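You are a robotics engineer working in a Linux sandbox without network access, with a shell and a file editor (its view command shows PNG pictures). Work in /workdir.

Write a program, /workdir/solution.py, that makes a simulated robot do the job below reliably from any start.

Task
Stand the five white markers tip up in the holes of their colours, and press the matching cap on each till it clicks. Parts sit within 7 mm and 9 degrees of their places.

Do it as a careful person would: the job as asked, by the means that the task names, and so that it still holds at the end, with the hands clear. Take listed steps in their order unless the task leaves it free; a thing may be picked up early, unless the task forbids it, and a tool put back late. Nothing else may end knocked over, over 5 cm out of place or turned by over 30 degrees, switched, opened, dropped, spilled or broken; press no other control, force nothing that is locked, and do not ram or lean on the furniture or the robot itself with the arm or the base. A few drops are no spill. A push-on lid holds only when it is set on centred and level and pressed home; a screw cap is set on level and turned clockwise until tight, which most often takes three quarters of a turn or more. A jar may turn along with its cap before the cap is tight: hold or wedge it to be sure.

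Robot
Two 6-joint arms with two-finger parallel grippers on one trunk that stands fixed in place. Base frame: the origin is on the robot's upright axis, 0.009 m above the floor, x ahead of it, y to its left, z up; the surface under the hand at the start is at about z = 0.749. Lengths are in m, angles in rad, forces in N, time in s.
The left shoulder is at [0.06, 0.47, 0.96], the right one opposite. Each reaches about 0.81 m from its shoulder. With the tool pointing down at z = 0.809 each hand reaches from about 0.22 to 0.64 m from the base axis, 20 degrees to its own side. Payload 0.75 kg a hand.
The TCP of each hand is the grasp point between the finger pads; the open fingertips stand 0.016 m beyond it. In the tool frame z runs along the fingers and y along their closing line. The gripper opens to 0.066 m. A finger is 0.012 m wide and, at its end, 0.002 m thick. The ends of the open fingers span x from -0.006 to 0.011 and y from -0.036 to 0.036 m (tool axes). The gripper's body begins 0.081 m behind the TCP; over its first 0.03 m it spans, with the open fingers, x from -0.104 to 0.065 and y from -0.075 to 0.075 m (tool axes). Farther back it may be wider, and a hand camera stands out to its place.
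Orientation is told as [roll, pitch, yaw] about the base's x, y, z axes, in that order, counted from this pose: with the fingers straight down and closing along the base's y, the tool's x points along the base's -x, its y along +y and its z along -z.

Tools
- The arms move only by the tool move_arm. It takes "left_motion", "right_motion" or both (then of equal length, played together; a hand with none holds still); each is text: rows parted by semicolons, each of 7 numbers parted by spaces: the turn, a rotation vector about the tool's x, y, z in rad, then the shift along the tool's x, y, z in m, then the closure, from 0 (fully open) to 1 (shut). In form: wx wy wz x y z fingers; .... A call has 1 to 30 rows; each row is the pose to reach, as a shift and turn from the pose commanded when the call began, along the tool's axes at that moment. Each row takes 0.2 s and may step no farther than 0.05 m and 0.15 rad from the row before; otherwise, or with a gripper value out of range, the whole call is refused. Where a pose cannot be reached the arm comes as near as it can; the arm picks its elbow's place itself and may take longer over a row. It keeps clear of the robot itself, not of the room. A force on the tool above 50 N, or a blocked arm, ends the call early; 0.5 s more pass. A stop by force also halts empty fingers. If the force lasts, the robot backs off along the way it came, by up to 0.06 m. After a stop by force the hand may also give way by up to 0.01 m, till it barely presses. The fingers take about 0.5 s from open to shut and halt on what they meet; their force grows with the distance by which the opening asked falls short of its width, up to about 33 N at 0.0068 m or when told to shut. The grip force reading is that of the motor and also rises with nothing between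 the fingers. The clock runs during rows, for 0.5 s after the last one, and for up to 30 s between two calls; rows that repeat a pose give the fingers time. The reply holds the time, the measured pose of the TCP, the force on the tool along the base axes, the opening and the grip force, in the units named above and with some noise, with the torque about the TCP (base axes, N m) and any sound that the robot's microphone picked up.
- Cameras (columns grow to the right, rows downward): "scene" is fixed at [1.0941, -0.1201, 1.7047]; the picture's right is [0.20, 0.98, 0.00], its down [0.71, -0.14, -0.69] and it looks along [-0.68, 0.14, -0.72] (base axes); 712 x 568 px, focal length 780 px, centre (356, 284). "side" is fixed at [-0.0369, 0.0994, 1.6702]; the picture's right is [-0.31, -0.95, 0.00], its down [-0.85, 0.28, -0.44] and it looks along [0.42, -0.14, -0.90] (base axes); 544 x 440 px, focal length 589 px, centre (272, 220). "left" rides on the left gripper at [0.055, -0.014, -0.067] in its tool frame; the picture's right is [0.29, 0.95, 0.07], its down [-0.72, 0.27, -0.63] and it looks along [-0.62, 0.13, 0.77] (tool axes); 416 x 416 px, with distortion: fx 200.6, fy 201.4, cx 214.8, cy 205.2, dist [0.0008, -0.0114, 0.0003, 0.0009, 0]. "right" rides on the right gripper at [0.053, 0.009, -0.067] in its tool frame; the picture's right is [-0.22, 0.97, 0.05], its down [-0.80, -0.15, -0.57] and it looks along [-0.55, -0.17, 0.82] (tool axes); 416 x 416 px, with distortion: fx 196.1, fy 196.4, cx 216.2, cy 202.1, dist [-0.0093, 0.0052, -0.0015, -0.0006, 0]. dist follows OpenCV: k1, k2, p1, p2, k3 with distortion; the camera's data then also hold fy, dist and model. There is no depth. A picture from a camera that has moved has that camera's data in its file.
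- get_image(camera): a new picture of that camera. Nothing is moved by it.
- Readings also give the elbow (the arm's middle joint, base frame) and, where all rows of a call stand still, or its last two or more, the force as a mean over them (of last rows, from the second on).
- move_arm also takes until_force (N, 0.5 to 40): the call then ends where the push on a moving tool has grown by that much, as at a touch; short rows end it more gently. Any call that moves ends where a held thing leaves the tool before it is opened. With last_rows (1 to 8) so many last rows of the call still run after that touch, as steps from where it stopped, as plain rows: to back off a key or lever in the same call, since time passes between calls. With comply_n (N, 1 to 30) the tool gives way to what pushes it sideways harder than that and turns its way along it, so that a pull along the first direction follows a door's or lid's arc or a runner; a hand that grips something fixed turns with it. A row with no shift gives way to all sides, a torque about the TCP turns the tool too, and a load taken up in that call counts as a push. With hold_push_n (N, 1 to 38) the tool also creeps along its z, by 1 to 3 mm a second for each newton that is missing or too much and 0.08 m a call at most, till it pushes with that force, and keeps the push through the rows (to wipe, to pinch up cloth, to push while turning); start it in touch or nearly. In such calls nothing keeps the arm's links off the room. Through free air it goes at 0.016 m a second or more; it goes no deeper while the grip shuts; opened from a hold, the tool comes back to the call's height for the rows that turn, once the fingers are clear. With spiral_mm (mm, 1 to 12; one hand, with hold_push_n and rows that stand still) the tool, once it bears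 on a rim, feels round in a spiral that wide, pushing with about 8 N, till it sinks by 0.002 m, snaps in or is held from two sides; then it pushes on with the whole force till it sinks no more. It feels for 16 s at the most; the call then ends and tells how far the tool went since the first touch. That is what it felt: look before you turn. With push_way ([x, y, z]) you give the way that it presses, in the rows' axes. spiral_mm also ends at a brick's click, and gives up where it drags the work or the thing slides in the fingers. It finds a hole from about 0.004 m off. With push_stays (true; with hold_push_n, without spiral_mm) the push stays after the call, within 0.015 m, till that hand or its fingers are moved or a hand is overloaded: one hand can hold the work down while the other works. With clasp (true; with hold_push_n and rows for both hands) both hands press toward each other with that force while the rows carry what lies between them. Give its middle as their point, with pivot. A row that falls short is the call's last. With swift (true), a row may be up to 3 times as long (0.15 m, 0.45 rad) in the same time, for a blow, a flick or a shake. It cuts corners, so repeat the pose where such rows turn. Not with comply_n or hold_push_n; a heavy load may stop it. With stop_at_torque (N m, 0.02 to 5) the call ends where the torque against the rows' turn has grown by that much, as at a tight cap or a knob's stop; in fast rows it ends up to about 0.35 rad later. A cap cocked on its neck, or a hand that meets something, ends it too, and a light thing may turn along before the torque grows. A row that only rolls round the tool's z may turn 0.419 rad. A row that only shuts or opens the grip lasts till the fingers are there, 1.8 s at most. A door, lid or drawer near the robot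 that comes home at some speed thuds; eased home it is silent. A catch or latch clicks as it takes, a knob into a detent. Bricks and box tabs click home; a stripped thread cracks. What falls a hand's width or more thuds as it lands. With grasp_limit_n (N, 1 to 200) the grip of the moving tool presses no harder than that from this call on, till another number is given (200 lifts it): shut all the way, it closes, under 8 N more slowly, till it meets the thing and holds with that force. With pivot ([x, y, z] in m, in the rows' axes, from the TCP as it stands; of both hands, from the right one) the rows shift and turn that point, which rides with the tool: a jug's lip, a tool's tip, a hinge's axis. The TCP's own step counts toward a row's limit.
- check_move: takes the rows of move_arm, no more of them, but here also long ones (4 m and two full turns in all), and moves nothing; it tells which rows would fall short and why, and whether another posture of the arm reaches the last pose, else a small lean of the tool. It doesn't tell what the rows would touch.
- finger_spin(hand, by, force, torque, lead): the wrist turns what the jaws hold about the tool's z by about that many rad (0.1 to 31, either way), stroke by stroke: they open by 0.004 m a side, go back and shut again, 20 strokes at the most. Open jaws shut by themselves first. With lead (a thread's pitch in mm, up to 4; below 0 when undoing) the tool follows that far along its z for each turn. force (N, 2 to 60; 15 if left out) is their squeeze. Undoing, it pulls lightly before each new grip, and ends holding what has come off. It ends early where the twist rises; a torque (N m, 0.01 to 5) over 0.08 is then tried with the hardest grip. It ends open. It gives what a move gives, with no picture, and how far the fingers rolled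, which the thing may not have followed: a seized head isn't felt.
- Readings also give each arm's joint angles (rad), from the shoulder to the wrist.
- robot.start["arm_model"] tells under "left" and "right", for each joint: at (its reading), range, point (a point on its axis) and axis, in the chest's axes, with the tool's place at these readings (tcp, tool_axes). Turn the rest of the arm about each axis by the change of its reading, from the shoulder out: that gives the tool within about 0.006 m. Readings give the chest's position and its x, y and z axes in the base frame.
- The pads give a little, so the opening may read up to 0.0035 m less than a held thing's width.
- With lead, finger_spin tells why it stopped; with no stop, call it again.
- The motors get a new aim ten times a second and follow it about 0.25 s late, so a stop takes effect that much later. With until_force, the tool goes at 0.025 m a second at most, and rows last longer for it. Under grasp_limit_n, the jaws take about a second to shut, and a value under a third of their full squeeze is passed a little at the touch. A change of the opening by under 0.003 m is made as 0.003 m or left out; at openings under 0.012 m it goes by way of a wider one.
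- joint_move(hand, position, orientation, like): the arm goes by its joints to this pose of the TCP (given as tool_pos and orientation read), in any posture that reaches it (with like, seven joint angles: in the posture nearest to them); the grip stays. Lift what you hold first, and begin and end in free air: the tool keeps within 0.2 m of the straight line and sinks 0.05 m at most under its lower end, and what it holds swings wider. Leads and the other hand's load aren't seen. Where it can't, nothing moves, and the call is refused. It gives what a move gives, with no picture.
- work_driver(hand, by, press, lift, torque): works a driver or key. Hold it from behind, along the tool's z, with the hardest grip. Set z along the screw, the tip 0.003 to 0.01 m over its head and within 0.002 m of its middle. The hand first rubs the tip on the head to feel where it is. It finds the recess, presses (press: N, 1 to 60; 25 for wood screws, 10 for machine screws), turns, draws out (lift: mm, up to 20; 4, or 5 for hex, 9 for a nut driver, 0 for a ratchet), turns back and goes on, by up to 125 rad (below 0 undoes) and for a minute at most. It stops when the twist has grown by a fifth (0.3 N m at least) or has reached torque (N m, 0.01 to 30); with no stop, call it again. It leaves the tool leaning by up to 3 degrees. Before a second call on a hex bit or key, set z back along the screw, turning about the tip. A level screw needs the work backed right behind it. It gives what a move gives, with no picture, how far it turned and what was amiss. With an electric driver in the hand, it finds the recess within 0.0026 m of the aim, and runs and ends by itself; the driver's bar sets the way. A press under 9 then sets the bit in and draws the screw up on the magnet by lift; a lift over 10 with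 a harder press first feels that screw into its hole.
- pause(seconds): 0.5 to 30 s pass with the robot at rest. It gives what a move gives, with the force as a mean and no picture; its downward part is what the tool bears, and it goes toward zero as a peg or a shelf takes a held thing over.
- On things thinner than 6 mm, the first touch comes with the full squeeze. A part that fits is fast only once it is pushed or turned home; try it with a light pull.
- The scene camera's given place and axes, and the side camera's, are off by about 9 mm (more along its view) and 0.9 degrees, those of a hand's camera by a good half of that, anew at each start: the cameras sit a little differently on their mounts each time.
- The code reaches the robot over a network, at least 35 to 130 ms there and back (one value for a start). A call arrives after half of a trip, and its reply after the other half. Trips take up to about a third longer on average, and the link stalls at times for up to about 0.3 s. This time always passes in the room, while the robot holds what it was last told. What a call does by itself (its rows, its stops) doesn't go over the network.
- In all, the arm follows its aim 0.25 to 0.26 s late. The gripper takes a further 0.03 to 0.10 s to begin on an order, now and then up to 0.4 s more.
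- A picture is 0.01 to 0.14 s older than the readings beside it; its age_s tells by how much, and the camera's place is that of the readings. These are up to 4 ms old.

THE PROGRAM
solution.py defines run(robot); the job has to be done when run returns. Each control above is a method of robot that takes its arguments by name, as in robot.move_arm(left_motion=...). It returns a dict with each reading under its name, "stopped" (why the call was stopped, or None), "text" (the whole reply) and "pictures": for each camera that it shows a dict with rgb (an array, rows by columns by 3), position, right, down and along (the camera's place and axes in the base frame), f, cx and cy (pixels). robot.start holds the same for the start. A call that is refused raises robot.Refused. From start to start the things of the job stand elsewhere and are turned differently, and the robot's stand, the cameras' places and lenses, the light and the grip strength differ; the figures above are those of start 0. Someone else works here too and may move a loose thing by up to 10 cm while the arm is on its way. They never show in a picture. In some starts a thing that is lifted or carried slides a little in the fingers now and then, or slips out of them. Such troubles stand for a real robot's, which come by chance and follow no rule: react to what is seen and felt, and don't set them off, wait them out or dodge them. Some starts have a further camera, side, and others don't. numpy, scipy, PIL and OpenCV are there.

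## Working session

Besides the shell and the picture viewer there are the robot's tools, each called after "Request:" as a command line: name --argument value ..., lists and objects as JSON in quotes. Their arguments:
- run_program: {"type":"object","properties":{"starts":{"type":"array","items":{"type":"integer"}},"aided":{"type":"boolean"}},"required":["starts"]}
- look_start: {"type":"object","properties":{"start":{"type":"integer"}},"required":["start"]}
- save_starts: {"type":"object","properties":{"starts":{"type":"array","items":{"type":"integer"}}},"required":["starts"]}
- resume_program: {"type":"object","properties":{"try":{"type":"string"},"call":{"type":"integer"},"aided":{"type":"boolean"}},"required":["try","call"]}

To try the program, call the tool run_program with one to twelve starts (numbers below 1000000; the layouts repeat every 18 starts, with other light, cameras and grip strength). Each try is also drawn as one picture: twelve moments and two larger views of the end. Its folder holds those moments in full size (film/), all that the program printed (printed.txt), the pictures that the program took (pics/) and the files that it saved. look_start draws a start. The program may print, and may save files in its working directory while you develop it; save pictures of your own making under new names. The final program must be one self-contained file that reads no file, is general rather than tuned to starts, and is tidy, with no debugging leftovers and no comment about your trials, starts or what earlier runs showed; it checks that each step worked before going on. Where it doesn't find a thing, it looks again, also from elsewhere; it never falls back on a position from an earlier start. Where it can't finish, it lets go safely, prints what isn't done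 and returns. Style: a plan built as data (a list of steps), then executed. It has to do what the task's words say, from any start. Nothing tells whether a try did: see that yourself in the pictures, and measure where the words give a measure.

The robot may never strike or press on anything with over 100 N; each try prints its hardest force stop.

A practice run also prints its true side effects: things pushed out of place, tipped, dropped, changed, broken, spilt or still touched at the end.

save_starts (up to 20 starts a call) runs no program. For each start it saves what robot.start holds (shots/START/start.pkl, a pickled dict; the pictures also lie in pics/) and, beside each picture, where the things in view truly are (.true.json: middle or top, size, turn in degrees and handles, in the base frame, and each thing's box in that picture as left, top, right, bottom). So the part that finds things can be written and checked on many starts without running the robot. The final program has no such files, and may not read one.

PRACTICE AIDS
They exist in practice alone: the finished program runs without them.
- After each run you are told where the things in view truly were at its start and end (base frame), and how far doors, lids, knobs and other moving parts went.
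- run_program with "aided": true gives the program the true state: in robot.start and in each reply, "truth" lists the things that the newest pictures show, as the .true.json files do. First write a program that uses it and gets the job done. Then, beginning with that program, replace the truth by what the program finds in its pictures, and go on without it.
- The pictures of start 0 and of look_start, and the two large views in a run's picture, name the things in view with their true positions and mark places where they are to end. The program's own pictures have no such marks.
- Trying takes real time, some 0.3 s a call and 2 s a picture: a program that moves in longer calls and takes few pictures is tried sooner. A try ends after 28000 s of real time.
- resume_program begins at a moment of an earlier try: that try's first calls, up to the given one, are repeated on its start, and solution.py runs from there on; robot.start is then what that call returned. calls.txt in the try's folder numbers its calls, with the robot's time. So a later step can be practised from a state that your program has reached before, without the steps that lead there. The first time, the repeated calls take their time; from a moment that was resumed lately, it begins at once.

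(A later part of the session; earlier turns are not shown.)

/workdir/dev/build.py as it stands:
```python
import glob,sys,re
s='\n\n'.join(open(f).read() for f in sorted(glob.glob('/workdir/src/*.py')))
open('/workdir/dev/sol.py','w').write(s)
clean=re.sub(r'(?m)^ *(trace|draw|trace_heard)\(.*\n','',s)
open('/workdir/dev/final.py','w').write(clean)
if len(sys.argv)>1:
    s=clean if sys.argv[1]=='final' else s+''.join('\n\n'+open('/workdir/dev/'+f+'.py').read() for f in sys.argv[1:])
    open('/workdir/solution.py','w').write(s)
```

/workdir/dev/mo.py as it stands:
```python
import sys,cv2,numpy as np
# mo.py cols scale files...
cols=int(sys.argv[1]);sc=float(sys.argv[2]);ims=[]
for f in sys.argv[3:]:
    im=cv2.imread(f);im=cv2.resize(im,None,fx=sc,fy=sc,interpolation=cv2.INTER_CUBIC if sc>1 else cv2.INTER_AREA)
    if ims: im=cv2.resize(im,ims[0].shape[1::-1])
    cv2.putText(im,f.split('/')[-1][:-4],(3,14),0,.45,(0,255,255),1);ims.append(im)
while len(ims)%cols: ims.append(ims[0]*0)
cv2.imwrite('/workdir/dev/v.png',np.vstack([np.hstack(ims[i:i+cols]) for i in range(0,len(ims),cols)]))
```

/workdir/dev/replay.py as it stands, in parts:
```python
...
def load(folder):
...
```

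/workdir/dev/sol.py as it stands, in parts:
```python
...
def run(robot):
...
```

View /workdir/dev/v.png

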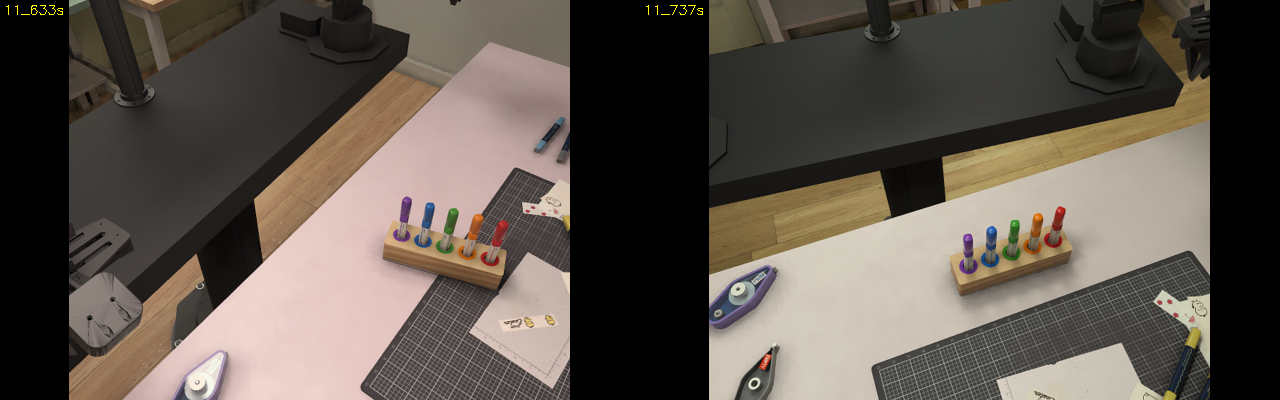

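Request:
run_program --starts '[312,313,314,315,316,317]'

```text
start 312: the program ran to its end; ended at 543 s after 428 calls; force stops 0; side effects: none; picture: runs/032_start312/film.png
truly, at the start (base frame, m): marker stand middle [0.433, 0.219, 0.791], turned -174.0 degrees; red brush marker middle [0.365, 0.274, 0.773], turned -98.0 degrees; orange brush marker middle [0.395, 0.339, 0.773], turned -92.0 degrees; green brush marker middle [0.403, 0.02, 0.773], turned 90.0 degrees; blue brush marker middle [0.257, 0.135, 0.773], turned -179.0 degrees; purple brush marker middle [0.388, -0.037, 0.773], turned 82.0 degrees; red marker cap middle [0.455, 0.078, 0.773], turned -23.0 degrees; orange marker cap middle [0.306, 0.372, 0.773], turned 86.0 degrees; green marker cap middle [0.383, 0.064, 0.773], turned 70.0 degrees; blue marker cap middle [0.46, 0.392, 0.773], turned 99.0 degrees; purple marker cap middle [0.382, -0.097, 0.773], turned 111.0 degrees; white thumb nut middle [0.371, -0.326, 0.797], turned -64.0 degrees; runner cover middle [0.372, -0.328, 0.783], turned -64.0 degrees; refill middle [0.369, -0.323, 0.778], turned -64.0 degrees; purple runner middle [0.372, -0.328, 0.785], turned -64.0 degrees; flower print scrap middle [0.579, 0.402, 0.768], turned -152.0 degrees
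truly, at the end (base frame, m): marker stand middle [0.432, 0.219, 0.791], turned -174.0 degrees; red brush marker middle [0.511, 0.227, 0.841], turned -174.0 degrees; orange brush marker middle [0.472, 0.222, 0.841], turned -174.0 degrees; green brush marker middle [0.432, 0.218, 0.84], turned -175.0 degrees; blue brush marker middle [0.392, 0.215, 0.84], turned -174.0 degrees; purple brush marker middle [0.353, 0.212, 0.839], turned -173.0 degrees; red marker cap middle [0.51, 0.227, 0.893], turned 96.0 degrees; orange marker cap middle [0.471, 0.222, 0.893], turned 96.0 degrees; green marker cap middle [0.431, 0.218, 0.892], turned 99.0 degrees; blue marker cap middle [0.391, 0.215, 0.892], turned 97.0 degrees; purple marker cap middle [0.352, 0.211, 0.891], turned -115.0 degrees; white thumb nut middle [0.371, -0.326, 0.797], turned -64.0 degrees; runner cover middle [0.372, -0.328, 0.783], turned -64.0 degrees; refill middle [0.369, -0.323, 0.778], turned -64.0 degrees; purple runner middle [0.372, -0.328, 0.785], turned -64.0 degrees; sky blue brush end cap middle [0.493, 0.567, 0.773], turned -1.0 degrees
truly, parts that move: tape runner roller turns from 0 (shut) to 360 (open) degrees: 0 at the start, 0 to 0 on the way, 0 at the end
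All five markers stand in their holes, capped.

start 313: the program ran to its end; ended at 623 s after 485 calls; force stops 0; side effects: none; picture: runs/032_start313/film.png
truly, at the start (base frame, m): marker stand middle [0.495, 0.025, 0.792], turned -91.0 degrees; red brush marker middle [0.305, -0.007, 0.774], turned 10.0 degrees; orange brush marker middle [0.345, 0.162, 0.774], turned -100.0 degrees; green brush marker middle [0.388, 0.116, 0.774], turned -74.0 degrees; blue brush marker middle [0.354, -0.221, 0.774], turned -103.0 degrees; purple brush marker middle [0.429, -0.163, 0.774], turned 99.0 degrees; red marker cap middle [0.34, 0.237, 0.774], turned 73.0 degrees; orange marker cap middle [0.368, -0.064, 0.774], turned -149.0 degrees; green marker cap middle [0.31, -0.112, 0.774], turned -83.0 degrees; blue marker cap middle [0.37, -0.307, 0.774], turned -147.0 degrees; purple marker cap middle [0.506, 0.156, 0.776], turned -178.0 degrees
truly, at the end (base frame, m): marker stand middle [0.495, 0.025, 0.792], turned -91.0 degrees; red brush marker middle [0.494, 0.103, 0.841], turned -91.0 degrees; orange brush marker middle [0.494, 0.065, 0.841], turned -95.0 degrees; green brush marker middle [0.494, 0.025, 0.841], turned -91.0 degrees; blue brush marker middle [0.493, -0.014, 0.841], turned -92.0 degrees; purple brush marker middle [0.492, -0.055, 0.841], turned -90.0 degrees; red marker cap middle [0.492, 0.103, 0.893], turned 178.0 degrees; orange marker cap middle [0.492, 0.065, 0.893], turned 120.0 degrees; green marker cap middle [0.492, 0.025, 0.893], turned 161.0 degrees; blue marker cap middle [0.491, -0.014, 0.893], turned -174.0 degrees; purple marker cap middle [0.49, -0.055, 0.893], turned 147.0 degrees; white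 thumb nut middle [0.396, -0.459, 0.795], turned -124.0 degrees; runner cover middle [0.395, -0.461, 0.783], turned -124.0 degrees; refill middle [0.397, -0.457, 0.778], turned -124.0 degrees; purple runner middle [0.395, -0.461, 0.784], turned -124.0 degrees; cassette middle [0.494, -0.448, 0.775], turned -129.0 degrees
truly, parts that move: tape runner roller turns from 0 (shut) to 360 (open) degrees: 0 at the start, 0 to 0 on the way, 0 at the end
All five markers stand in their holes, capped.

start 314: the program ran to its end; ended at 701 s after 526 calls; force stops 0; side effects: none; picture: runs/032_start314/film.png
truly, at the start (base frame, m): marker stand middle [0.451, -0.152, 0.784], turned -92.0 degrees; red brush marker middle [0.44, -0.013, 0.768], turned 84.0 degrees; orange brush marker middle [0.404, 0.106, 0.768], turned -64.0 degrees; green brush marker middle [0.4, -0.353, 0.768], turned -105.0 degrees; blue brush marker middle [0.346, -0.109, 0.768], turned 162.0 degrees; purple brush marker middle [0.396, -0.298, 0.768], turned 93.0 degrees; red marker cap middle [0.304, 0.061, 0.768], turned -155.0 degrees; orange marker cap middle [0.315, -0.264, 0.768], turned 145.0 degrees; green marker cap middle [0.308, -0.2, 0.768], turned 18.0 degrees; blue marker cap middle [0.383, -0.217, 0.768], turned -97.0 degrees; purple marker cap middle [0.398, -0.141, 0.768], turned -91.0 degrees; flower print scrap middle [0.617, 0.077, 0.763], turned -158.0 degrees; sky blue brush end cap middle [0.563, 0.264, 0.768], turned -7.0 degrees
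truly, at the end (base frame, m): marker stand middle [0.451, -0.152, 0.784], turned -92.0 degrees; red brush marker middle [0.454, -0.074, 0.832], turned -104.0 degrees; orange brush marker middle [0.453, -0.113, 0.832], turned -95.0 degrees; green brush marker middle [0.451, -0.151, 0.832], turned -93.0 degrees; blue brush marker middle [0.45, -0.191, 0.832], turned -92.0 degrees; purple brush marker middle [0.449, -0.23, 0.832], turned -93.0 degrees; red marker cap middle [0.454, -0.074, 0.883], turned 179.0 degrees; orange marker cap middle [0.453, -0.113, 0.883], turned -179.0 degrees; green marker cap middle [0.451, -0.151, 0.883], turned 145.0 degrees; blue marker cap middle [0.45, -0.191, 0.883], turned -152.0 degrees; purple marker cap middle [0.449, -0.23, 0.883], turned 131.0 degrees; white thumb nut middle [0.281, -0.648, 0.789], turned -40.0 degrees; cassette middle [0.454, -0.591, 0.769], turned -145.0 degrees; runner cover middle [0.283, -0.65, 0.777], turned -40.0 degrees; refill middle [0.279, -0.647, 0.772], turned -40.0 degrees; purple runner middle [0.283, -0.65, 0.778], turned -40.0 degrees
truly, parts that move: tape runner roller turns from 0 (shut) to 360 (open) degrees: 0 at the start, 0 to 0 on the way, 0 at the end
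Trying to keep the purple cap within reach: something is in the way of the right hand.
Trying to stand the orange marker in its hole: the orange marker is no longer where it was.
All five markers stand in their holes, capped.

start 315: the program ran to its end; ended at 672 s after 500 calls; force stops 0; side effects: none; picture: runs/032_start315/film.png
truly, at the start (base frame, m): marker stand middle [0.47, 0.188, 0.788], turned -82.0 degrees; red brush marker middle [0.41, -0.025, 0.772], turned 82.0 degrees; orange brush marker middle [0.406, 0.014, 0.772], turned -92.0 degrees; green brush marker middle [0.397, 0.354, 0.772], turned -79.0 degrees; blue brush marker middle [0.395, 0.411, 0.772], turned -76.0 degrees; purple brush marker middle [0.339, 0.197, 0.772], turned -31.0 degrees; red marker cap middle [0.371, -0.091, 0.772], turned 63.0 degrees; orange marker cap middle [0.283, 0.331, 0.772], turned 33.0 degrees; green marker cap middle [0.351, 0.084, 0.772], turned -103.0 degrees; blue marker cap middle [0.399, 0.222, 0.772], turned -105.0 degrees; purple marker cap middle [0.412, 0.08, 0.772], turned 111.0 degrees; runner cover middle [0.421, -0.267, 0.781], turned -123.0 degrees; refill middle [0.423, -0.263, 0.776], turned -123.0 degrees; flower print scrap middle [0.597, 0.43, 0.767], turned -148.0 degrees; purple runner middle [0.421, -0.267, 0.783], turned -123.0 degrees; light yellow fine end cap middle [0.655, 0.424, 0.774], turned -139.0 degrees
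truly, at the end (base frame, m): marker stand middle [0.47, 0.188, 0.788], turned -82.0 degrees; red brush marker middle [0.461, 0.266, 0.836], turned -82.0 degrees; orange brush marker middle [0.466, 0.227, 0.836], turned -84.0 degrees; green brush marker middle [0.471, 0.189, 0.836], turned -83.0 degrees; blue brush marker middle [0.476, 0.15, 0.836], turned -83.0 degrees; purple brush marker middle [0.481, 0.111, 0.836], turned -83.0 degrees; red marker cap middle [0.461, 0.266, 0.887], turned -172.0 degrees; orange marker cap middle [0.466, 0.227, 0.887], turned -171.0 degrees; green marker cap middle [0.471, 0.189, 0.887], turned -174.0 degrees; blue marker cap middle [0.476, 0.15, 0.887], turned -175.0 degrees; purple marker cap middle [0.481, 0.111, 0.887], turned -174.0 degrees; white thumb nut middle [0.422, -0.265, 0.794], turned -123.0 degrees; runner cover middle [0.421, -0.267, 0.781], turned -123.0 degrees; refill middle [0.423, -0.263, 0.776], turned -123.0 degrees; sky blue brush end cap middle [0.513, 0.605, 0.772], turned 2.0 degrees; purple runner middle [0.421, -0.267, 0.783], turned -123.0 degrees
truly, parts that move: tape runner roller turns from 0 (shut) to 360 (open) degrees: 0 at the start, 0 to 0 on the way, 0 at the end
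All five markers stand in their holes, capped.

start 316: the program ran to its end; ended at 1641 s after 1340 calls; force stops 0; side effects: none; picture: runs/032_start316/film.png
truly, at the start (base frame, m): marker stand middle [0.336, 0.198, 0.771], turned -82.0 degrees; red brush marker middle [0.258, 0.382, 0.755], turned 96.0 degrees; orange brush marker middle [0.3, 0.335, 0.755], turned -94.0 degrees; green brush marker middle [0.334, 0.007, 0.755], turned -76.0 degrees; blue brush marker middle [0.342, 0.056, 0.755], turned 104.0 degrees; purple brush marker middle [0.235, 0.218, 0.755], turned -170.0 degrees; red marker cap middle [0.21, 0.039, 0.755], turned 140.0 degrees; orange marker cap middle [0.285, 0.109, 0.755], turned -97.0 degrees; green marker cap middle [0.279, 0.497, 0.755], turned -169.0 degrees; blue marker cap middle [0.325, -0.056, 0.755], turned 2.0 degrees; purple marker cap middle [0.244, -0.082, 0.755], turned 118.0 degrees; flower print scrap middle [0.472, 0.451, 0.75], turned -147.0 degrees; light yellow fine end cap middle [0.53, 0.447, 0.758], turned -138.0 degrees; trial print card middle [0.511, 0.506, 0.751], turned -12.0 degrees; sky blue brush end cap middle [0.385, 0.626, 0.755], turned 3.0 degrees; stamped umbrella card middle [0.532, 0.508, 0.75], turned 1.0 degrees
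truly, at the end (base frame, m): marker stand middle [0.335, 0.199, 0.771], turned -81.0 degrees; red brush marker middle [0.324, 0.275, 0.819], turned 119.0 degrees; orange brush marker middle [0.329, 0.237, 0.819], turned 116.0 degrees; green brush marker middle [0.335, 0.199, 0.819], turned -44.0 degrees; blue brush marker middle [0.34, 0.16, 0.819], turned -50.0 degrees; purple brush marker middle [0.346, 0.122, 0.819], turned -51.0 degrees; red marker cap middle [0.324, 0.275, 0.871], turned -173.0 degrees; orange marker cap middle [0.329, 0.237, 0.871], turned -117.0 degrees; green marker cap middle [0.335, 0.199, 0.871], turned 165.0 degrees; blue marker cap middle [0.319, -0.058, 0.755], turned 3.0 degrees; purple marker cap middle [0.304, -0.107, 0.755], turned 119.0 degrees; white thumb nut middle [0.259, -0.319, 0.778], turned -69.0 degrees; runner cover middle [0.26, -0.321, 0.765], turned -69.0 degrees; flower print scrap middle [0.472, 0.451, 0.75], turned -147.0 degrees; refill middle [0.258, -0.316, 0.76], turned -69.0 degrees; purple runner middle [0.26, -0.321, 0.766], turned -69.0 degrees
truly, parts that move: tape runner roller turns from 0 (shut) to 360 (open) degrees: 0 at the start, 0 to 0 on the way, 0 at the end
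Trying to put the blue cap on: the blue cap does not go over the tip.
Trying to put the blue cap on: the blue cap does not go over the tip.
Trying to put the purple cap on: the purple cap does not go over the tip.
Trying to put the purple cap on: the purple cap does not go over the tip.
Trying to put the blue cap on: the blue cap does not go over the tip.
Trying to put the blue cap on: the blue cap does not go over the tip.
Trying to put the purple cap on: the purple cap does not go over the tip.
Trying to put the purple cap on: the purple cap does not go over the tip.
Trying to put the blue cap on: the blue cap does not go over the tip.
Trying to put the blue cap on: the blue cap does not go over the tip.
Trying to put the purple cap on: the purple cap does not go over the tip.
Trying to put the purple cap on: the purple cap does not go over the tip.
Not in place: blue cap, purple cap.

start 317: the program ran to its end; ended at 710 s after 544 calls; force stops 0; side effects: none; picture: runs/032_start317/film.png
truly, at the start (base frame, m): marker stand middle [0.508, 0.046, 0.786], turned -100.0 degrees; red brush marker middle [0.447, -0.083, 0.77], turned -95.0 degrees; orange brush marker middle [0.449, -0.142, 0.77], turned -84.0 degrees; green brush marker middle [0.369, 0.005, 0.77], turned 160.0 degrees; blue brush marker middle [0.404, 0.113, 0.77], turned 104.0 degrees; purple brush marker middle [0.489, 0.248, 0.77], turned 82.0 degrees; red marker cap middle [0.371, 0.207, 0.77], turned 81.0 degrees; orange marker cap middle [0.442, 0.054, 0.77], turned 85.0 degrees; green marker cap middle [0.352, -0.11, 0.77], turned 50.0 degrees; blue marker cap middle [0.484, 0.198, 0.77], turned -155.0 degrees; purple marker cap middle [0.542, -0.121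, 0.772], turned 174.0 degrees; white thumb nut middle [0.325, -0.364, 0.793], turned -59.0 degrees; runner cover middle [0.326, -0.366, 0.78], turned -59.0 degrees; refill middle [0.324, -0.361, 0.775], turned -59.0 degrees; purple runner middle [0.326, -0.366, 0.781], turned -59.0 degrees; cassette middle [0.472, -0.39, 0.772], turned -74.0 degrees
truly, at the end (base frame, m): marker stand middle [0.505, 0.045, 0.786], turned -99.0 degrees; red brush marker middle [0.518, 0.121, 0.835], turned -62.0 degrees; orange brush marker middle [0.513, 0.084, 0.835], turned -71.0 degrees; green brush marker middle [0.506, 0.045, 0.835], turned -79.0 degrees; blue brush marker middle [0.499, 0.007, 0.835], turned -102.0 degrees; purple brush marker middle [0.493, -0.032, 0.835], turned -94.0 degrees; red marker cap middle [0.518, 0.121, 0.886], turned 119.0 degrees; orange marker cap middle [0.513, 0.084, 0.886], turned 163.0 degrees; green marker cap middle [0.506, 0.045, 0.886], turned -163.0 degrees; blue marker cap middle [0.499, 0.007, 0.886], turned 156.0 degrees; purple marker cap middle [0.493, -0.032, 0.886], turned 154.0 degrees; white thumb nut middle [0.325, -0.364, 0.793], turned -59.0 degrees; runner cover middle [0.326, -0.366, 0.78], turned -59.0 degrees; refill middle [0.324, -0.361, 0.775], turned -59.0 degrees; purple runner middle [0.326, -0.366, 0.781], turned -59.0 degrees; cassette middle [0.472, -0.39, 0.772], turned -74.0 degrees
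truly, parts that move: tape runner roller turns from 0 (shut) to 360 (open) degrees: 0 at the start, 0 to 0 on the way, 0 at the end
All five markers stand in their holes, capped.
```

```bash
cd /workdir; python dev/build.py rec m1
```

```text
(no output)
```

View /workdir/runs/032_start316/film.png

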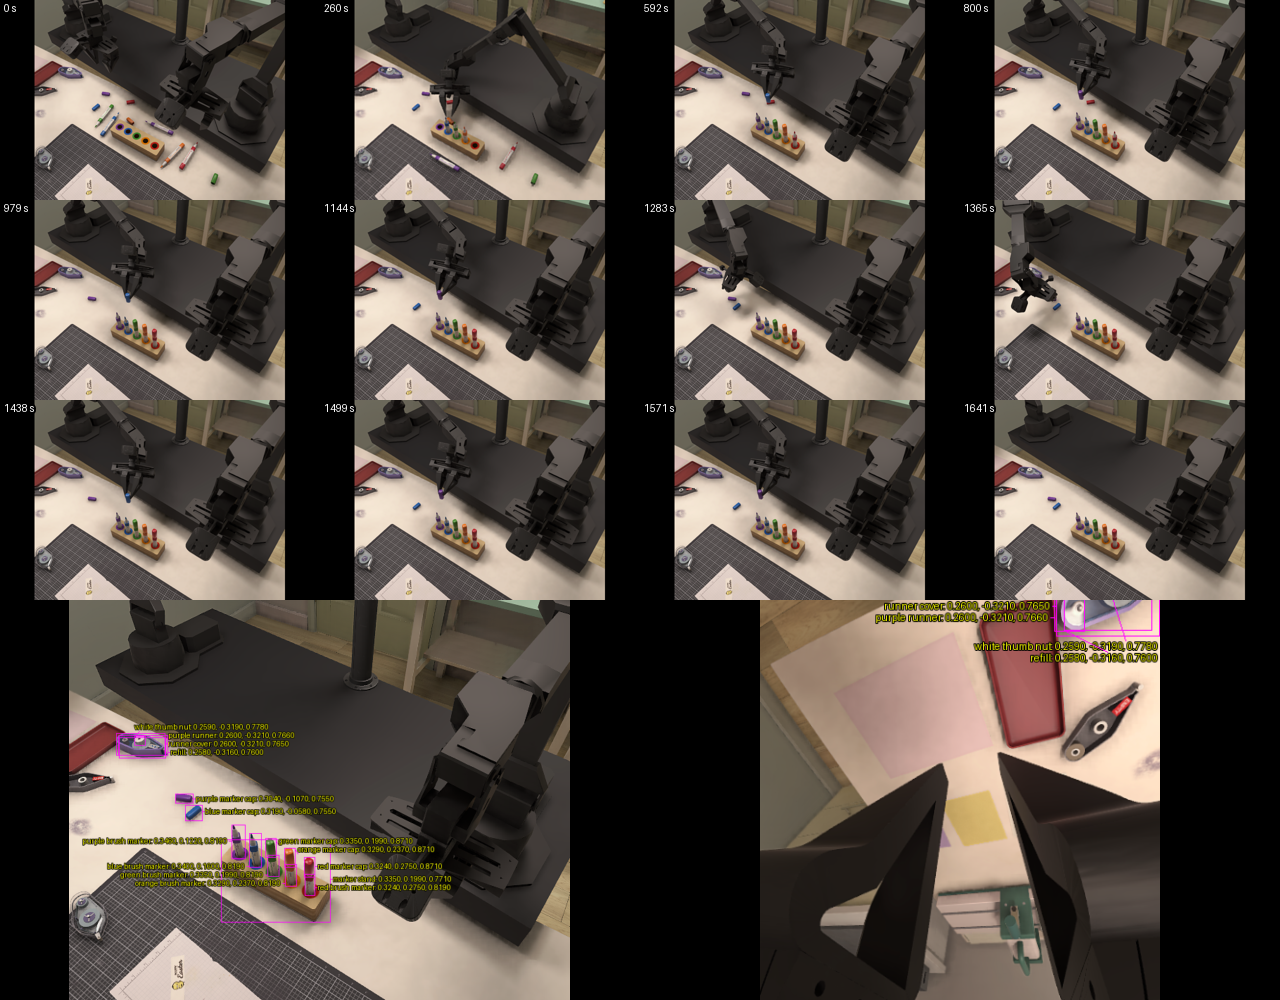

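Request:
run_program --starts '[316,314]'

```text
start 316: the program ran to its end; ended at 1659 s after 1335 calls; force stops 0; side effects: none; picture: runs/033_start316/film.png
truly, at the start (base frame, m): marker stand middle [0.336, 0.198, 0.771], turned -82.0 degrees; red brush marker middle [0.258, 0.382, 0.755], turned 96.0 degrees; orange brush marker middle [0.3, 0.335, 0.755], turned -94.0 degrees; green brush marker middle [0.334, 0.007, 0.755], turned -76.0 degrees; blue brush marker middle [0.342, 0.056, 0.755], turned 104.0 degrees; purple brush marker middle [0.235, 0.218, 0.755], turned -170.0 degrees; red marker cap middle [0.21, 0.039, 0.755], turned 140.0 degrees; orange marker cap middle [0.285, 0.109, 0.755], turned -97.0 degrees; green marker cap middle [0.279, 0.497, 0.755], turned -169.0 degrees; blue marker cap middle [0.325, -0.056, 0.755], turned 2.0 degrees; purple marker cap middle [0.244, -0.082, 0.755], turned 118.0 degrees; flower print scrap middle [0.472, 0.451, 0.75], turned -147.0 degrees; light yellow fine end cap middle [0.53, 0.447, 0.758], turned -138.0 degrees; trial print card middle [0.511, 0.506, 0.751], turned -12.0 degrees; sky blue brush end cap middle [0.385, 0.626, 0.755], turned 3.0 degrees; stamped umbrella card middle [0.532, 0.508, 0.75], turned 1.0 degrees
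truly, at the end (base frame, m): marker stand middle [0.333, 0.199, 0.771], turned -82.0 degrees; red brush marker middle [0.323, 0.277, 0.819], turned 116.0 degrees; orange brush marker middle [0.328, 0.238, 0.819], turned 117.0 degrees; green brush marker middle [0.334, 0.199, 0.819], turned 122.0 degrees; blue brush marker middle [0.338, 0.16, 0.819], turned 126.0 degrees; purple brush marker middle [0.344, 0.122, 0.819], turned -52.0 degrees; red marker cap middle [0.323, 0.277, 0.871], turned -173.0 degrees; orange marker cap middle [0.328, 0.238, 0.871], turned -172.0 degrees; green marker cap middle [0.334, 0.199, 0.871], turned 98.0 degrees; blue marker cap middle [0.325, -0.056, 0.755], turned 2.0 degrees; purple marker cap middle [0.304, -0.103, 0.755], turned 117.0 degrees; white thumb nut middle [0.259, -0.319, 0.778], turned -69.0 degrees; runner cover middle [0.26, -0.321, 0.765], turned -69.0 degrees; flower print scrap middle [0.472, 0.451, 0.75], turned -147.0 degrees; refill middle [0.258, -0.316, 0.76], turned -69.0 degrees; purple runner middle [0.26, -0.321, 0.766], turned -69.0 degrees
truly, parts that move: tape runner roller turns from 0 (shut) to 360 (open) degrees: 0 at the start, 0 to 0 on the way, 0 at the end
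Trying to put the blue cap on: the blue cap does not go over the tip.
Trying to put the blue cap on: the blue cap does not go over the tip.
Trying to put the purple cap on: the purple cap does not go over the tip.
Trying to put the purple cap on: the purple cap does not go over the tip.
Trying to put the blue cap on: the blue cap does not go over the tip.
Trying to put the blue cap on: the blue cap does not go over the tip.
Trying to put the purple cap on: the purple cap does not go over the tip.
Trying to put the purple cap on: the purple cap does not go over the tip.
Trying to put the blue cap on: the blue cap does not go over the tip.
Trying to put the blue cap on: the blue cap does not go over the tip.
Trying to put the purple cap on: the purple cap does not go over the tip.
Trying to put the purple cap on: the purple cap does not go over the tip.
Not in place: blue cap, purple cap.

start 314: the program ran to its end; ended at 676 s after 508 calls; force stops 0; side effects: none; picture: runs/033_start314/film.png
truly, at the start (base frame, m): marker stand middle [0.451, -0.152, 0.784], turned -92.0 degrees; red brush marker middle [0.44, -0.013, 0.768], turned 84.0 degrees; orange brush marker middle [0.404, 0.106, 0.768], turned -64.0 degrees; green brush marker middle [0.4, -0.353, 0.768], turned -105.0 degrees; blue brush marker middle [0.346, -0.109, 0.768], turned 162.0 degrees; purple brush marker middle [0.396, -0.298, 0.768], turned 93.0 degrees; red marker cap middle [0.304, 0.061, 0.768], turned -155.0 degrees; orange marker cap middle [0.315, -0.264, 0.768], turned 145.0 degrees; green marker cap middle [0.308, -0.2, 0.768], turned 18.0 degrees; blue marker cap middle [0.383, -0.217, 0.768], turned -97.0 degrees; purple marker cap middle [0.398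, -0.141, 0.768], turned -91.0 degrees; flower print scrap middle [0.617, 0.077, 0.763], turned -158.0 degrees; sky blue brush end cap middle [0.563, 0.264, 0.768], turned -7.0 degrees
truly, at the end (base frame, m): marker stand middle [0.451, -0.152, 0.784], turned -92.0 degrees; red brush marker middle [0.453, -0.073, 0.832], turned -98.0 degrees; orange brush marker middle [0.453, -0.113, 0.832], turned -91.0 degrees; green brush marker middle [0.452, -0.152, 0.832], turned -91.0 degrees; blue brush marker middle [0.451, -0.191, 0.832], turned -89.0 degrees; purple brush marker middle [0.448, -0.231, 0.832], turned -96.0 degrees; red marker cap middle [0.453, -0.073, 0.883], turned 177.0 degrees; orange marker cap middle [0.453, -0.113, 0.883], turned 177.0 degrees; green marker cap middle [0.452, -0.152, 0.883], turned 153.0 degrees; blue marker cap middle [0.451, -0.191, 0.883], turned -179.0 degrees; purple marker cap middle [0.448, -0.231, 0.883], turned 177.0 degrees; white thumb nut middle [0.281, -0.648, 0.789], turned -40.0 degrees; cassette middle [0.454, -0.591, 0.769], turned -145.0 degrees; runner cover middle [0.283, -0.65, 0.777], turned -40.0 degrees; refill middle [0.279, -0.647, 0.772], turned -40.0 degrees; purple runner middle [0.283, -0.65, 0.778], turned -40.0 degrees
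truly, parts that move: tape runner roller turns from 0 (shut) to 360 (open) degrees: 0 at the start, 0 to 0 on the way, 0 at the end
Trying to stand the green marker in its hole: the green marker is no longer where it was.
All five markers stand in their holes, capped.
```

```bash
cd /workdir && T=runs/033_start316/trace.txt; head -20 $T | cut -c1-200; grep -n -E "STEP|FAILED|plan" $T | cut -c1-150 | sed -n 10,60p; n=$(grep -n "STEP put the blue" $T | head -1 | cut -d: -f1); sed -n "$n,$((n+50))p" $T | cut -c1-220
```

```text
0 STEP survey the table
63 calibrated left 12 750.950 1.012 18
63 calibrated right 7 750.950 1.012 18
63 identify red marker [0.8, 0.7] []
63 identify orange marker [0.78, 0.51, 0] []
63 identify green marker [0.89, 0.61] []
63 identify blue marker [0.81, 0.62] []
63 identify purple marker [0.82, 0.63] []
63 identify red cap [0.92, -0.35, 0.07, 0.07, -0.3, -0.15] []
63 identify orange cap [0.43, 0.41, 0.74, -0.03, 0.15, 0.21] []
63 identify green cap [0.85, 0.59] []
63 identify blue cap [0.88, 0.39, -0.1, -0.22, -0.02] []
63 identify purple cap [0.84, -0.12, -0.19, 0.22] []
63 ends red cap -34.965
63 ends orange cap -30.580
63 ends green cap -0.750
63 ends blue cap 9.753
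63 ends purple cap -25.464
63 STEP keep the green marker within reach
63 STEP keep the orange marker within reach
38:99 STEP keep the blue cap within reach
39:99 STEP keep the green cap within reach
40:99 STEP keep the orange cap within reach
41:99 STEP keep the purple cap within reach
42:99 STEP keep the red cap within reach
43:99 STEP stand the blue marker in its hole
46:101 plan blue marker 0.820 left (0.052, 0.42, 0.1, 0, 0.024) [0.96, 0.82, 0.7, 0.74, 0.65, 0.55] None
59:122 STEP stand the green marker in its hole
61:124 plan green marker 0.820 left (0.052, 0.42, 0.1, 0, 0.024) [0.96, 0.82, 0.7, -0.37, -0.26, -0.22] None
74:152 STEP stand the orange marker in its hole
77:154 plan orange marker 0.965 left (0.052, 0.42, 0, 0, 0.024) [0.96, 0.82, 0.7, -0.7, -0.59, -0.51] None
90:178 STEP stand the purple marker in its hole
92:180 plan purple marker 0.786 left (0.052, 0.42, 0.1, 0, 0.024) [0.93, 0.79, 0.67, 0.85, 0.74, 0.63] None
105:209 STEP stand the red marker in its hole
107:211 plan red marker -0.697 left (0.052, 0.42, -0.1, 0, 0.024) [0.96, 0.82, 0.7, -0.7, -0.59, -0.51] ('left', (0.058, 0.35, 0, 3.141592653589793, 0
112:225 plan red marker 0.724 left (0.052, 0.42, 0.1, 0, 0.024) [0.96, 0.82, 0.7, -0.7, -0.59, -0.51] None
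127:249 STEP put the blue cap on
130:256 plan blue cap 0.871 right (0.019, 0.42, 0, 0, 0.024) [1.0, 0.37, 0.21, 0.87, 0.37, 0.26] None
177:328 FAILED put the blue cap on the blue cap does not go over the tip
178:333 STEP put the blue cap on
182:341 plan blue cap 0.866 right (0.019, 0.42, 0, 0, 0.024) [1.0, 0.37, 0.21, 0.87, 0.37, 0.25] None
229:415 FAILED put the blue cap on the blue cap does not go over the tip
230:422 STEP put the green cap on
233:429 plan green cap -0.071 right (0.019, 0.15, 0, 0, 0.024) [1.0, 0.37, 0.21, 0.47, 0.23, 0.07] ('left', (0.017, 0.35, 0, 3.141592653589793, 0.024)
240:444 plan green cap 1.000 left (0.019, 0.42, 0, 0, 0.024) [1.0, 0.37, 0.21, 0.47, 0.23, 0.07] None
259:469 STEP press the green cap till it clicks
265:479 STEP put the orange cap on
267:481 plan orange cap 0.218 left (0.019, 0.42, 0, 0, 0.024) [1.0, 0.37, 0.21, -0.7, -0.59, -0.51] ('left', (0.017, 0.6, -0.2, 0, 0.024), array([235.
274:496 plan orange cap 0.656 left (0.019, 0.42, 0, 0, 0.024) [1.0, 0.37, 0.21, -0.7, -0.59, -0.51] None
291:517 STEP press the orange cap till it clicks
296:525 STEP put the purple cap on
298:527 plan purple cap -0.668 left (0.019, 0.15, 0, 0, 0.024) [1.0, 0.79, 0.67, 0.99, 0.79, 0.63] ('right', (0.017, 0.6, 0, 3.141592653589793, 0.024)
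305:541 plan purple cap 0.991 right (0.019, 0.42, 0, 0, 0.024) [1.0, 0.79, 0.67, 0.99, 0.79, 0.63] None
352:608 FAILED put the purple cap on the purple cap does not go over the tip
353:613 STEP put the purple cap on
358:618 plan purple cap 0.964 right (0.019, 0.42, 0, 0, 0.024) [1.0, 0.79, 0.67, 0.99, 0.79, 0.63] None
405:687 FAILED put the purple cap on the purple cap does not go over the tip
406:693 STEP put the red cap on
410:695 plan red cap -1 right (0.019, 0.42, 0, 0, 0.024) [1.0, 0.74, 0.6, -0.7, -0.59, -0.51] ('right', (0.017, -0.35, -0.2, 0, 0.024), array([282.7, 
417:711 plan red cap 1.000 left (0.019, 0.42, 0, 0, 0.024) [1.0, 0.74, 0.6, -0.7, -0.59, -0.51] None
434:734 STEP press the red cap till it clicks
440:743 STEP put the blue cap on
444:752 plan blue cap 0.866 right (0.019, 0.42, 0, 0, 0.024) [1.0, 0.37, 0.21, 0.87, 0.37, 0.25] None
491:820 FAILED put the blue cap on the blue cap does not go over the tip
492:825 STEP put the blue cap on
496:833 plan blue cap 0.867 right (0.019, 0.42, 0, 0, 0.024) [1.0, 0.37, 0.21, 0.87, 0.37, 0.26] None
543:897 FAILED put the blue cap on the blue cap does not go over the tip
544:902 STEP put the purple cap on
547:908 plan purple cap 0.991 right (0.019, 0.42, 0, 0, 0.024) [1.0, 0.79, 0.67, 0.99, 0.79, 0.63] None
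582:967 FAILED put the purple cap on the purple cap does not go over the tip
583:972 STEP put the purple cap on
249 STEP put the blue cap on
251 stand [-0.6 -0.1  0.1] [0.72, 0.9]
256 ends blue cap 22.022
256 plan blue cap 0.871 right (0.019, 0.42, 0, 0, 0.024) [1.0, 0.37, 0.21, 0.87, 0.37, 0.26] None
260 take blue cap [-1.2 -2.3 -0. ] 1.000
260 ends blue cap 25.190
264 take blue cap [-1.4 -0.5 -0.2] 1.000
264 ends blue cap 40.756
266 gripped 0.014 [-1.2 -2.3  3.7] [ 1.4  0.4 11.2] [18.8  0.3 19.3] [-52.    0.1 -24.1]
268 load 0.014 [ 17.6  -0.1  19.2 -24.9] [ 17.6  -0.1  19.  -25.8] [ 17.6  -0.1  19.2 -24.9] [0.99, 1.0] 0.552
270 load 0.014 [ 17.4   0.   19.2 -24.9] [ 16.9  -0.1  19.8 -27.4] [ 17.4   0.   19.2 -24.9] [0.99, 0.99] 0.863
272 stand [0.1 0.1 0. ] [0.79, 0.79]
272 lean [ -0.1   0.  -39. ] [-0.6 -0.2 57.3] [0.72, 0.53]
278 load 0.014 [ 17.4  -0.   19.2 -24.9] [ 17.   -0.1  19.8 -27.3] [ 17.4  -0.   19.2 -24.9] [0.95, 0.95] 0.771
278 lined [ 0.  -0.1  2.6] 0.951
280 probe [ 0.4 -0.9 -7.6] [-1.3 -1.2  1.3]
281 over 14.793 [-0.4 -3.6  1.9]
282 over 18.925 [-0.8 -5.7  5.7]
283 lean [  0.6   0.3 -38.5] [ 2.5  1.  57.2] [0.97]
283 coax [  6.7  -2.1 110.5]
286 load 0.014 [ 17.4   0.   19.1 -24.9] [ 16.9  -0.1  19.8 -27.4] [ 17.4   0.   19.1 -24.9] [0.99, 0.99] 0.801
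288 stand [-0. -0.  0.] [0.79, 0.79]
288 lean [ -0.1  -0.  -39. ] [-0.4 -0.3 57.3] [0.76, 0.53]
290 load 0.014 [ 17.5   0.   19.1 -24.9] [ 16.9  -0.1  19.9 -27.8] [ 17.5   0.   19.1 -24.9] [0.99, 0.99] 0.895
290 lined [0.  0.4 2.8] 0.941
298 probe [-1.6 -0.6 -7.5] [-0.3 -3.4  1.4]
299 over 11.928 [-1.4 -5.2  0.8]
300 over 19.269 [-0.9 -3.8  3.1]
301 lean [  0.8   0.2 -38.4] [ 3.3  1.1 57.2] [0.97]
301 coax [  7.2  -3.1 110.6]
304 load 0.014 [ 17.4   0.   19.1 -24.9] [ 17.   -0.1  19.6 -27.3] [ 17.4   0.   19.1 -24.9] [1.0, 1.0] 0.766
306 stand [-0. -0.  0.] [0.79, 0.79]
306 lean [ -0.1  -0.  -39. ] [-0.4 -0.2 57.3] [0.72, 0.53]
309 load 0.014 [ 17.5   0.   19.  -24.9] [ 17.   -0.1  19.6 -27.3] [ 17.5   0.   19.  -24.9] [0.98, 0.99] 0.742
309 lined [ 0.  -0.   2.9] 0.954
311 probe [-1.   0.1 -6.8] [-0.5 -3.1  1.2]
312 over 9.038 [-1.2 -4.1  2.6]
313 over 18.855 [-0.7 -1.8  2.1]
314 lean [  0.6   0.1 -38.6] [ 2.4  0.9 57.2] [0.98]
314 coax [  7.8  -4.4 110.9]
317 load 0.014 [ 17.5   0.   19.  -24.9] [ 17.   -0.1  19.6 -27.4] [ 17.5   0.   19.  -24.9] [0.97, 0.98] 0.754
319 stand [0. 0. 0.] [0.8, 0.79]
319 lean [ -0.1  -0.  -39. ] [-0.4 -0.2 57.3] [0.72, 0.53]
321 load 0.014 [ 17.5   0.   19.  -25. ] [ 17.   -0.1  19.6 -27.5] [ 17.5   0.   19.  -25. ] [0.97, 0.97] 0.786
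321 lined [ 0.  -0.   2.7] 0.928
323 probe [-0.7  0.6 -6.5] [-1.8 -7.8  1.5]
324 over 13.032 [-0.2 -1.1  1.2]
325 over 18.870 [-2.  -2.9  4.4]
326 lean [  1.    0.3 -38.3] [ 3.9  1.5 57.1] [0.97]
326 coax [  6.6  -2.9 110.5]
328 FAILED put the blue cap on the blue cap does not go over the tip
```

```bash
cd /workdir && T=runs/033_start316/trace.txt; grep -E "coax|lined|over" $T | awk '$1>440 && $1<760' | cut -c1-100 | head -70; cd dev; python - <<'E'
from replay import *
S,L=load('../runs/033_start316')
import subprocess
subprocess.run(['python','mo.py','3','1.2']+[L[n-1][2]['file'] for n in (278,283,301)]+['../runs/033_start316/d0278.jpg']+[L[n-1][2]['file'] for n in (314,326)])
E
ls ../runs/033_start316 | head -80 | tr '\n' ' '
```

```text
461 lined [-0.   0.3  0.3] 0.939
466 over 12.125 [0.2 0.8 2.2]
467 over 19.917 [-0.8  1.6  7.6]
468 coax [  2.1  -0.2 108.4]
472 covered 1.000
511 lined [-0.  -0.3  0.6] 0.901
514 over 11.896 [-0.3 -1.2  1.7]
515 over 20.314 [-0.7  3.4  6.5]
516 coax [ -0.5  -0.8 108. ]
519 covered 1.000
559 lined [0.  0.5 2.8] 0.959
562 over 10.418 [-1.3 -7.3  1.8]
563 over 19.197 [-1.1 -2.1  5.4]
564 coax [ -5.    4.2 110.4]
571 lined [ 0.  -0.2  2.8] 0.973
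575 over 12.369 [-0.5 -7.2  1.3]
576 over 19.163 [-0.8 -0.8  3.6]
577 coax [ -5.2   4.1 110.4]
584 lined [ 0.  -0.   3.1] 0.959
589 over 10.600 [0.  1.7 1.7]
590 over 19.677 [-0.1 -2.1  4.2]
591 coax [ -5.4   4.7 110.4]
599 lined [ 0.  -0.3  2.3] 0.936
604 over 12.002 [-1.5 -6.8  0.9]
605 over 18.621 [-1.4 -5.7  4.1]
606 coax [ -5.4   4.4 110.6]
608 FAILED put the purple cap on the purple cap does not go over the tip
640 lined [ 0.  -0.4  3. ] 0.938
644 over 10.191 [-2.3 -6.9  1.9]
645 over 19.194 [-0.2  2.4  3.2]
646 coax [ -4.6   5.2 110.4]
654 lined [ 0.  -0.3  2.6] 0.935
657 over 10.861 [-0.5 -2.3  1.9]
658 over 18.667 [-1.  -5.9  2.8]
659 coax [ -5.7   4.2 110.5]
666 lined [ 0.  -0.3  2.7] 0.947
670 over 12.674 [-0.1  0.5  0.3]
671 over 19.478 [-0.1  0.8  4.4]
672 coax [ -6.4   4.8 110.3]
679 lined [ 0.  -0.3  3. ] 0.963
683 over 10.234 [-0.2  1.6  1.4]
684 over 19.345 [-1.4 -1.3  4.4]
685 coax [ -5.6   4.6 110.6]
687 FAILED put the purple cap on the purple cap does not go over the tip
728 lined [-0.  -0.7 -0. ] 0.938
731 over 12.794 [0.4 0.8 1.5]
732 over 19.666 [-1.   1.1 10.1]
733 coax [ -1.1   0.8 108. ]
736 covered 1.000
calls.txt d0068_orange_marker.jpg d0070_orange_marker.jpg d0074_orange_marker.jpg d0083_purple_marker.jpg d0085_purple_marker.jpg d0094_purple_marker.jpg d0103_blue_marker.jpg d0105_blue_marker.jpg d0109_blue_marker.jpg d0113_blue_marker.jpg d0115_blue_marker.jpg d0122_blue_marker.jpg d0128_green_marker.jpg d0130_green_marker.jpg d0135_green_marker.jpg d0140_green_marker.jpg d0142_green_marker.jpg d0152_green_marker.jpg d0158_orange_marker.jpg d0160_orange_marker.jpg d0164_orange_marker.jpg d0169_orange_marker.jpg d0171_orange_marker.jpg d0178_orange_marker.jpg d0183_purple_marker.jpg d0185_purple_marker.jpg d0189_purple_marker.jpg d0193_purple_marker.jpg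 d0196_purple_marker.jpg d0209_purple_marker.jpg d0214_red_marker.jpg d0216_red_marker.jpg d0220_red_marker.jpg d0228_red_marker.jpg d0232_red_marker.jpg d0236_red_marker.jpg d0240_red_marker.jpg d0242_red_marker.jpg d0249_red_marker.jpg d0256_blue_cap.jpg d0260_blue_cap.jpg d0264_blue_cap.jpg d0268_blue_cap.jpg d0270_blue_cap.jpg d0278_blue_cap.jpg d0278_blue_marker.jpg d0286_blue_cap.jpg d0290_blue_cap.jpg d0290_blue_marker.jpg d0304_blue_cap.jpg d0309_blue_cap.jpg d0309_blue_marker.jpg d0317_blue_cap.jpg d0321_blue_cap.jpg d0321_blue_marker.jpg d0339_blue_cap.jpg d0341_blue_cap.jpg d0345_blue_cap.jpg d0347_blue_cap.jpg d0352_blue_cap.jpg d0354_blue_cap.jpg d0359_blue_cap.jpg d0359_blue_marker.jpg d0370_blue_cap.jpg d0375_blue_cap.jpg d0375_blue_marker.jpg d0385_blue_cap.jpg d0389_blue_cap.jpg d0389_blue_marker.jpg d0401_blue_cap.jpg d0405_blue_cap.jpg d0405_blue_marker.jpg d0429_green_cap.jpg d0433_green_cap.jpg d0435_green_cap.jpg d0439_green_cap.jpg d0449_green_cap.jpg d0451_green_cap.jpg d0455_green_cap.jpg [ WARN:0@0.026] global loadsave.cpp:275 findDecoder imread_('../runs/033_start316/d0278.jpg'): can't open/read file: check file path/integrity
Traceback (most recent call last):
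  File "/workdir/dev/mo.py", line 5, in <module>
    im=cv2.imread(f);im=cv2.resize(im,None,fx=sc,fy=sc,interpolation=cv2.INTER_CUBIC if sc>1 else cv2.INTER_AREA)
                        ~~~~~~~~~~^^^^^^^^^^^^^^^^^^^^^^^^^^^^^^^^^^^^^^^^^^^^^^^^^^^^^^^^^^^^^^^^^^^^^^^^^^^^^^^
cv2.error: OpenCV(4.12.0) /io/opencv/modules/imgproc/src/resize.cpp:4208: error: (-215:Assertion failed) !ssize.empty() in function 'resize'
```

View /workdir/dev/v.png

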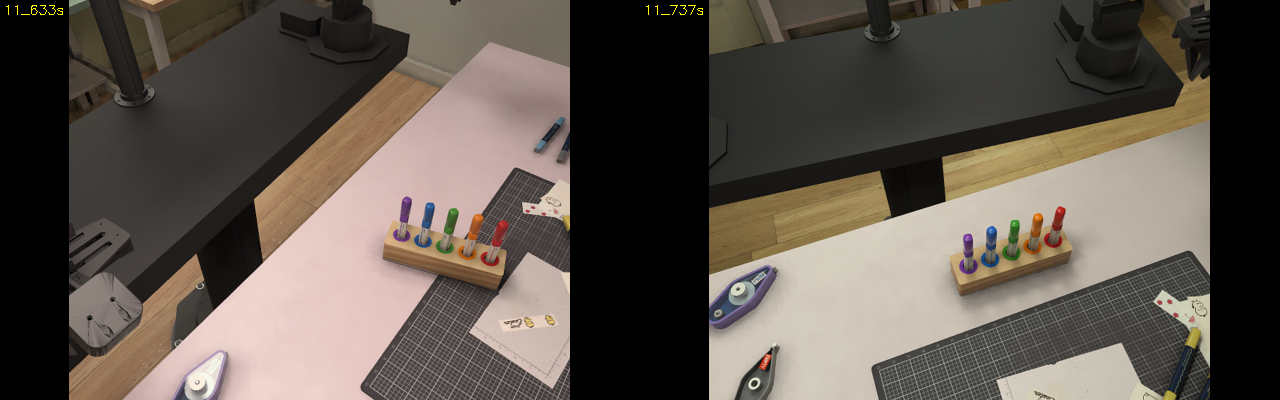

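```bash
cd /workdir/dev; python - <<'E'
from replay import *
S,L=load('../runs/033_start316')
import subprocess
subprocess.run(['python','mo.py','3','1.1']+[L[n-1][2]['file'] for n in (278,283,564,461,468)]+['../runs/033_start316/d0278_blue_marker.jpg'])
E
```

```text
(no output)
```

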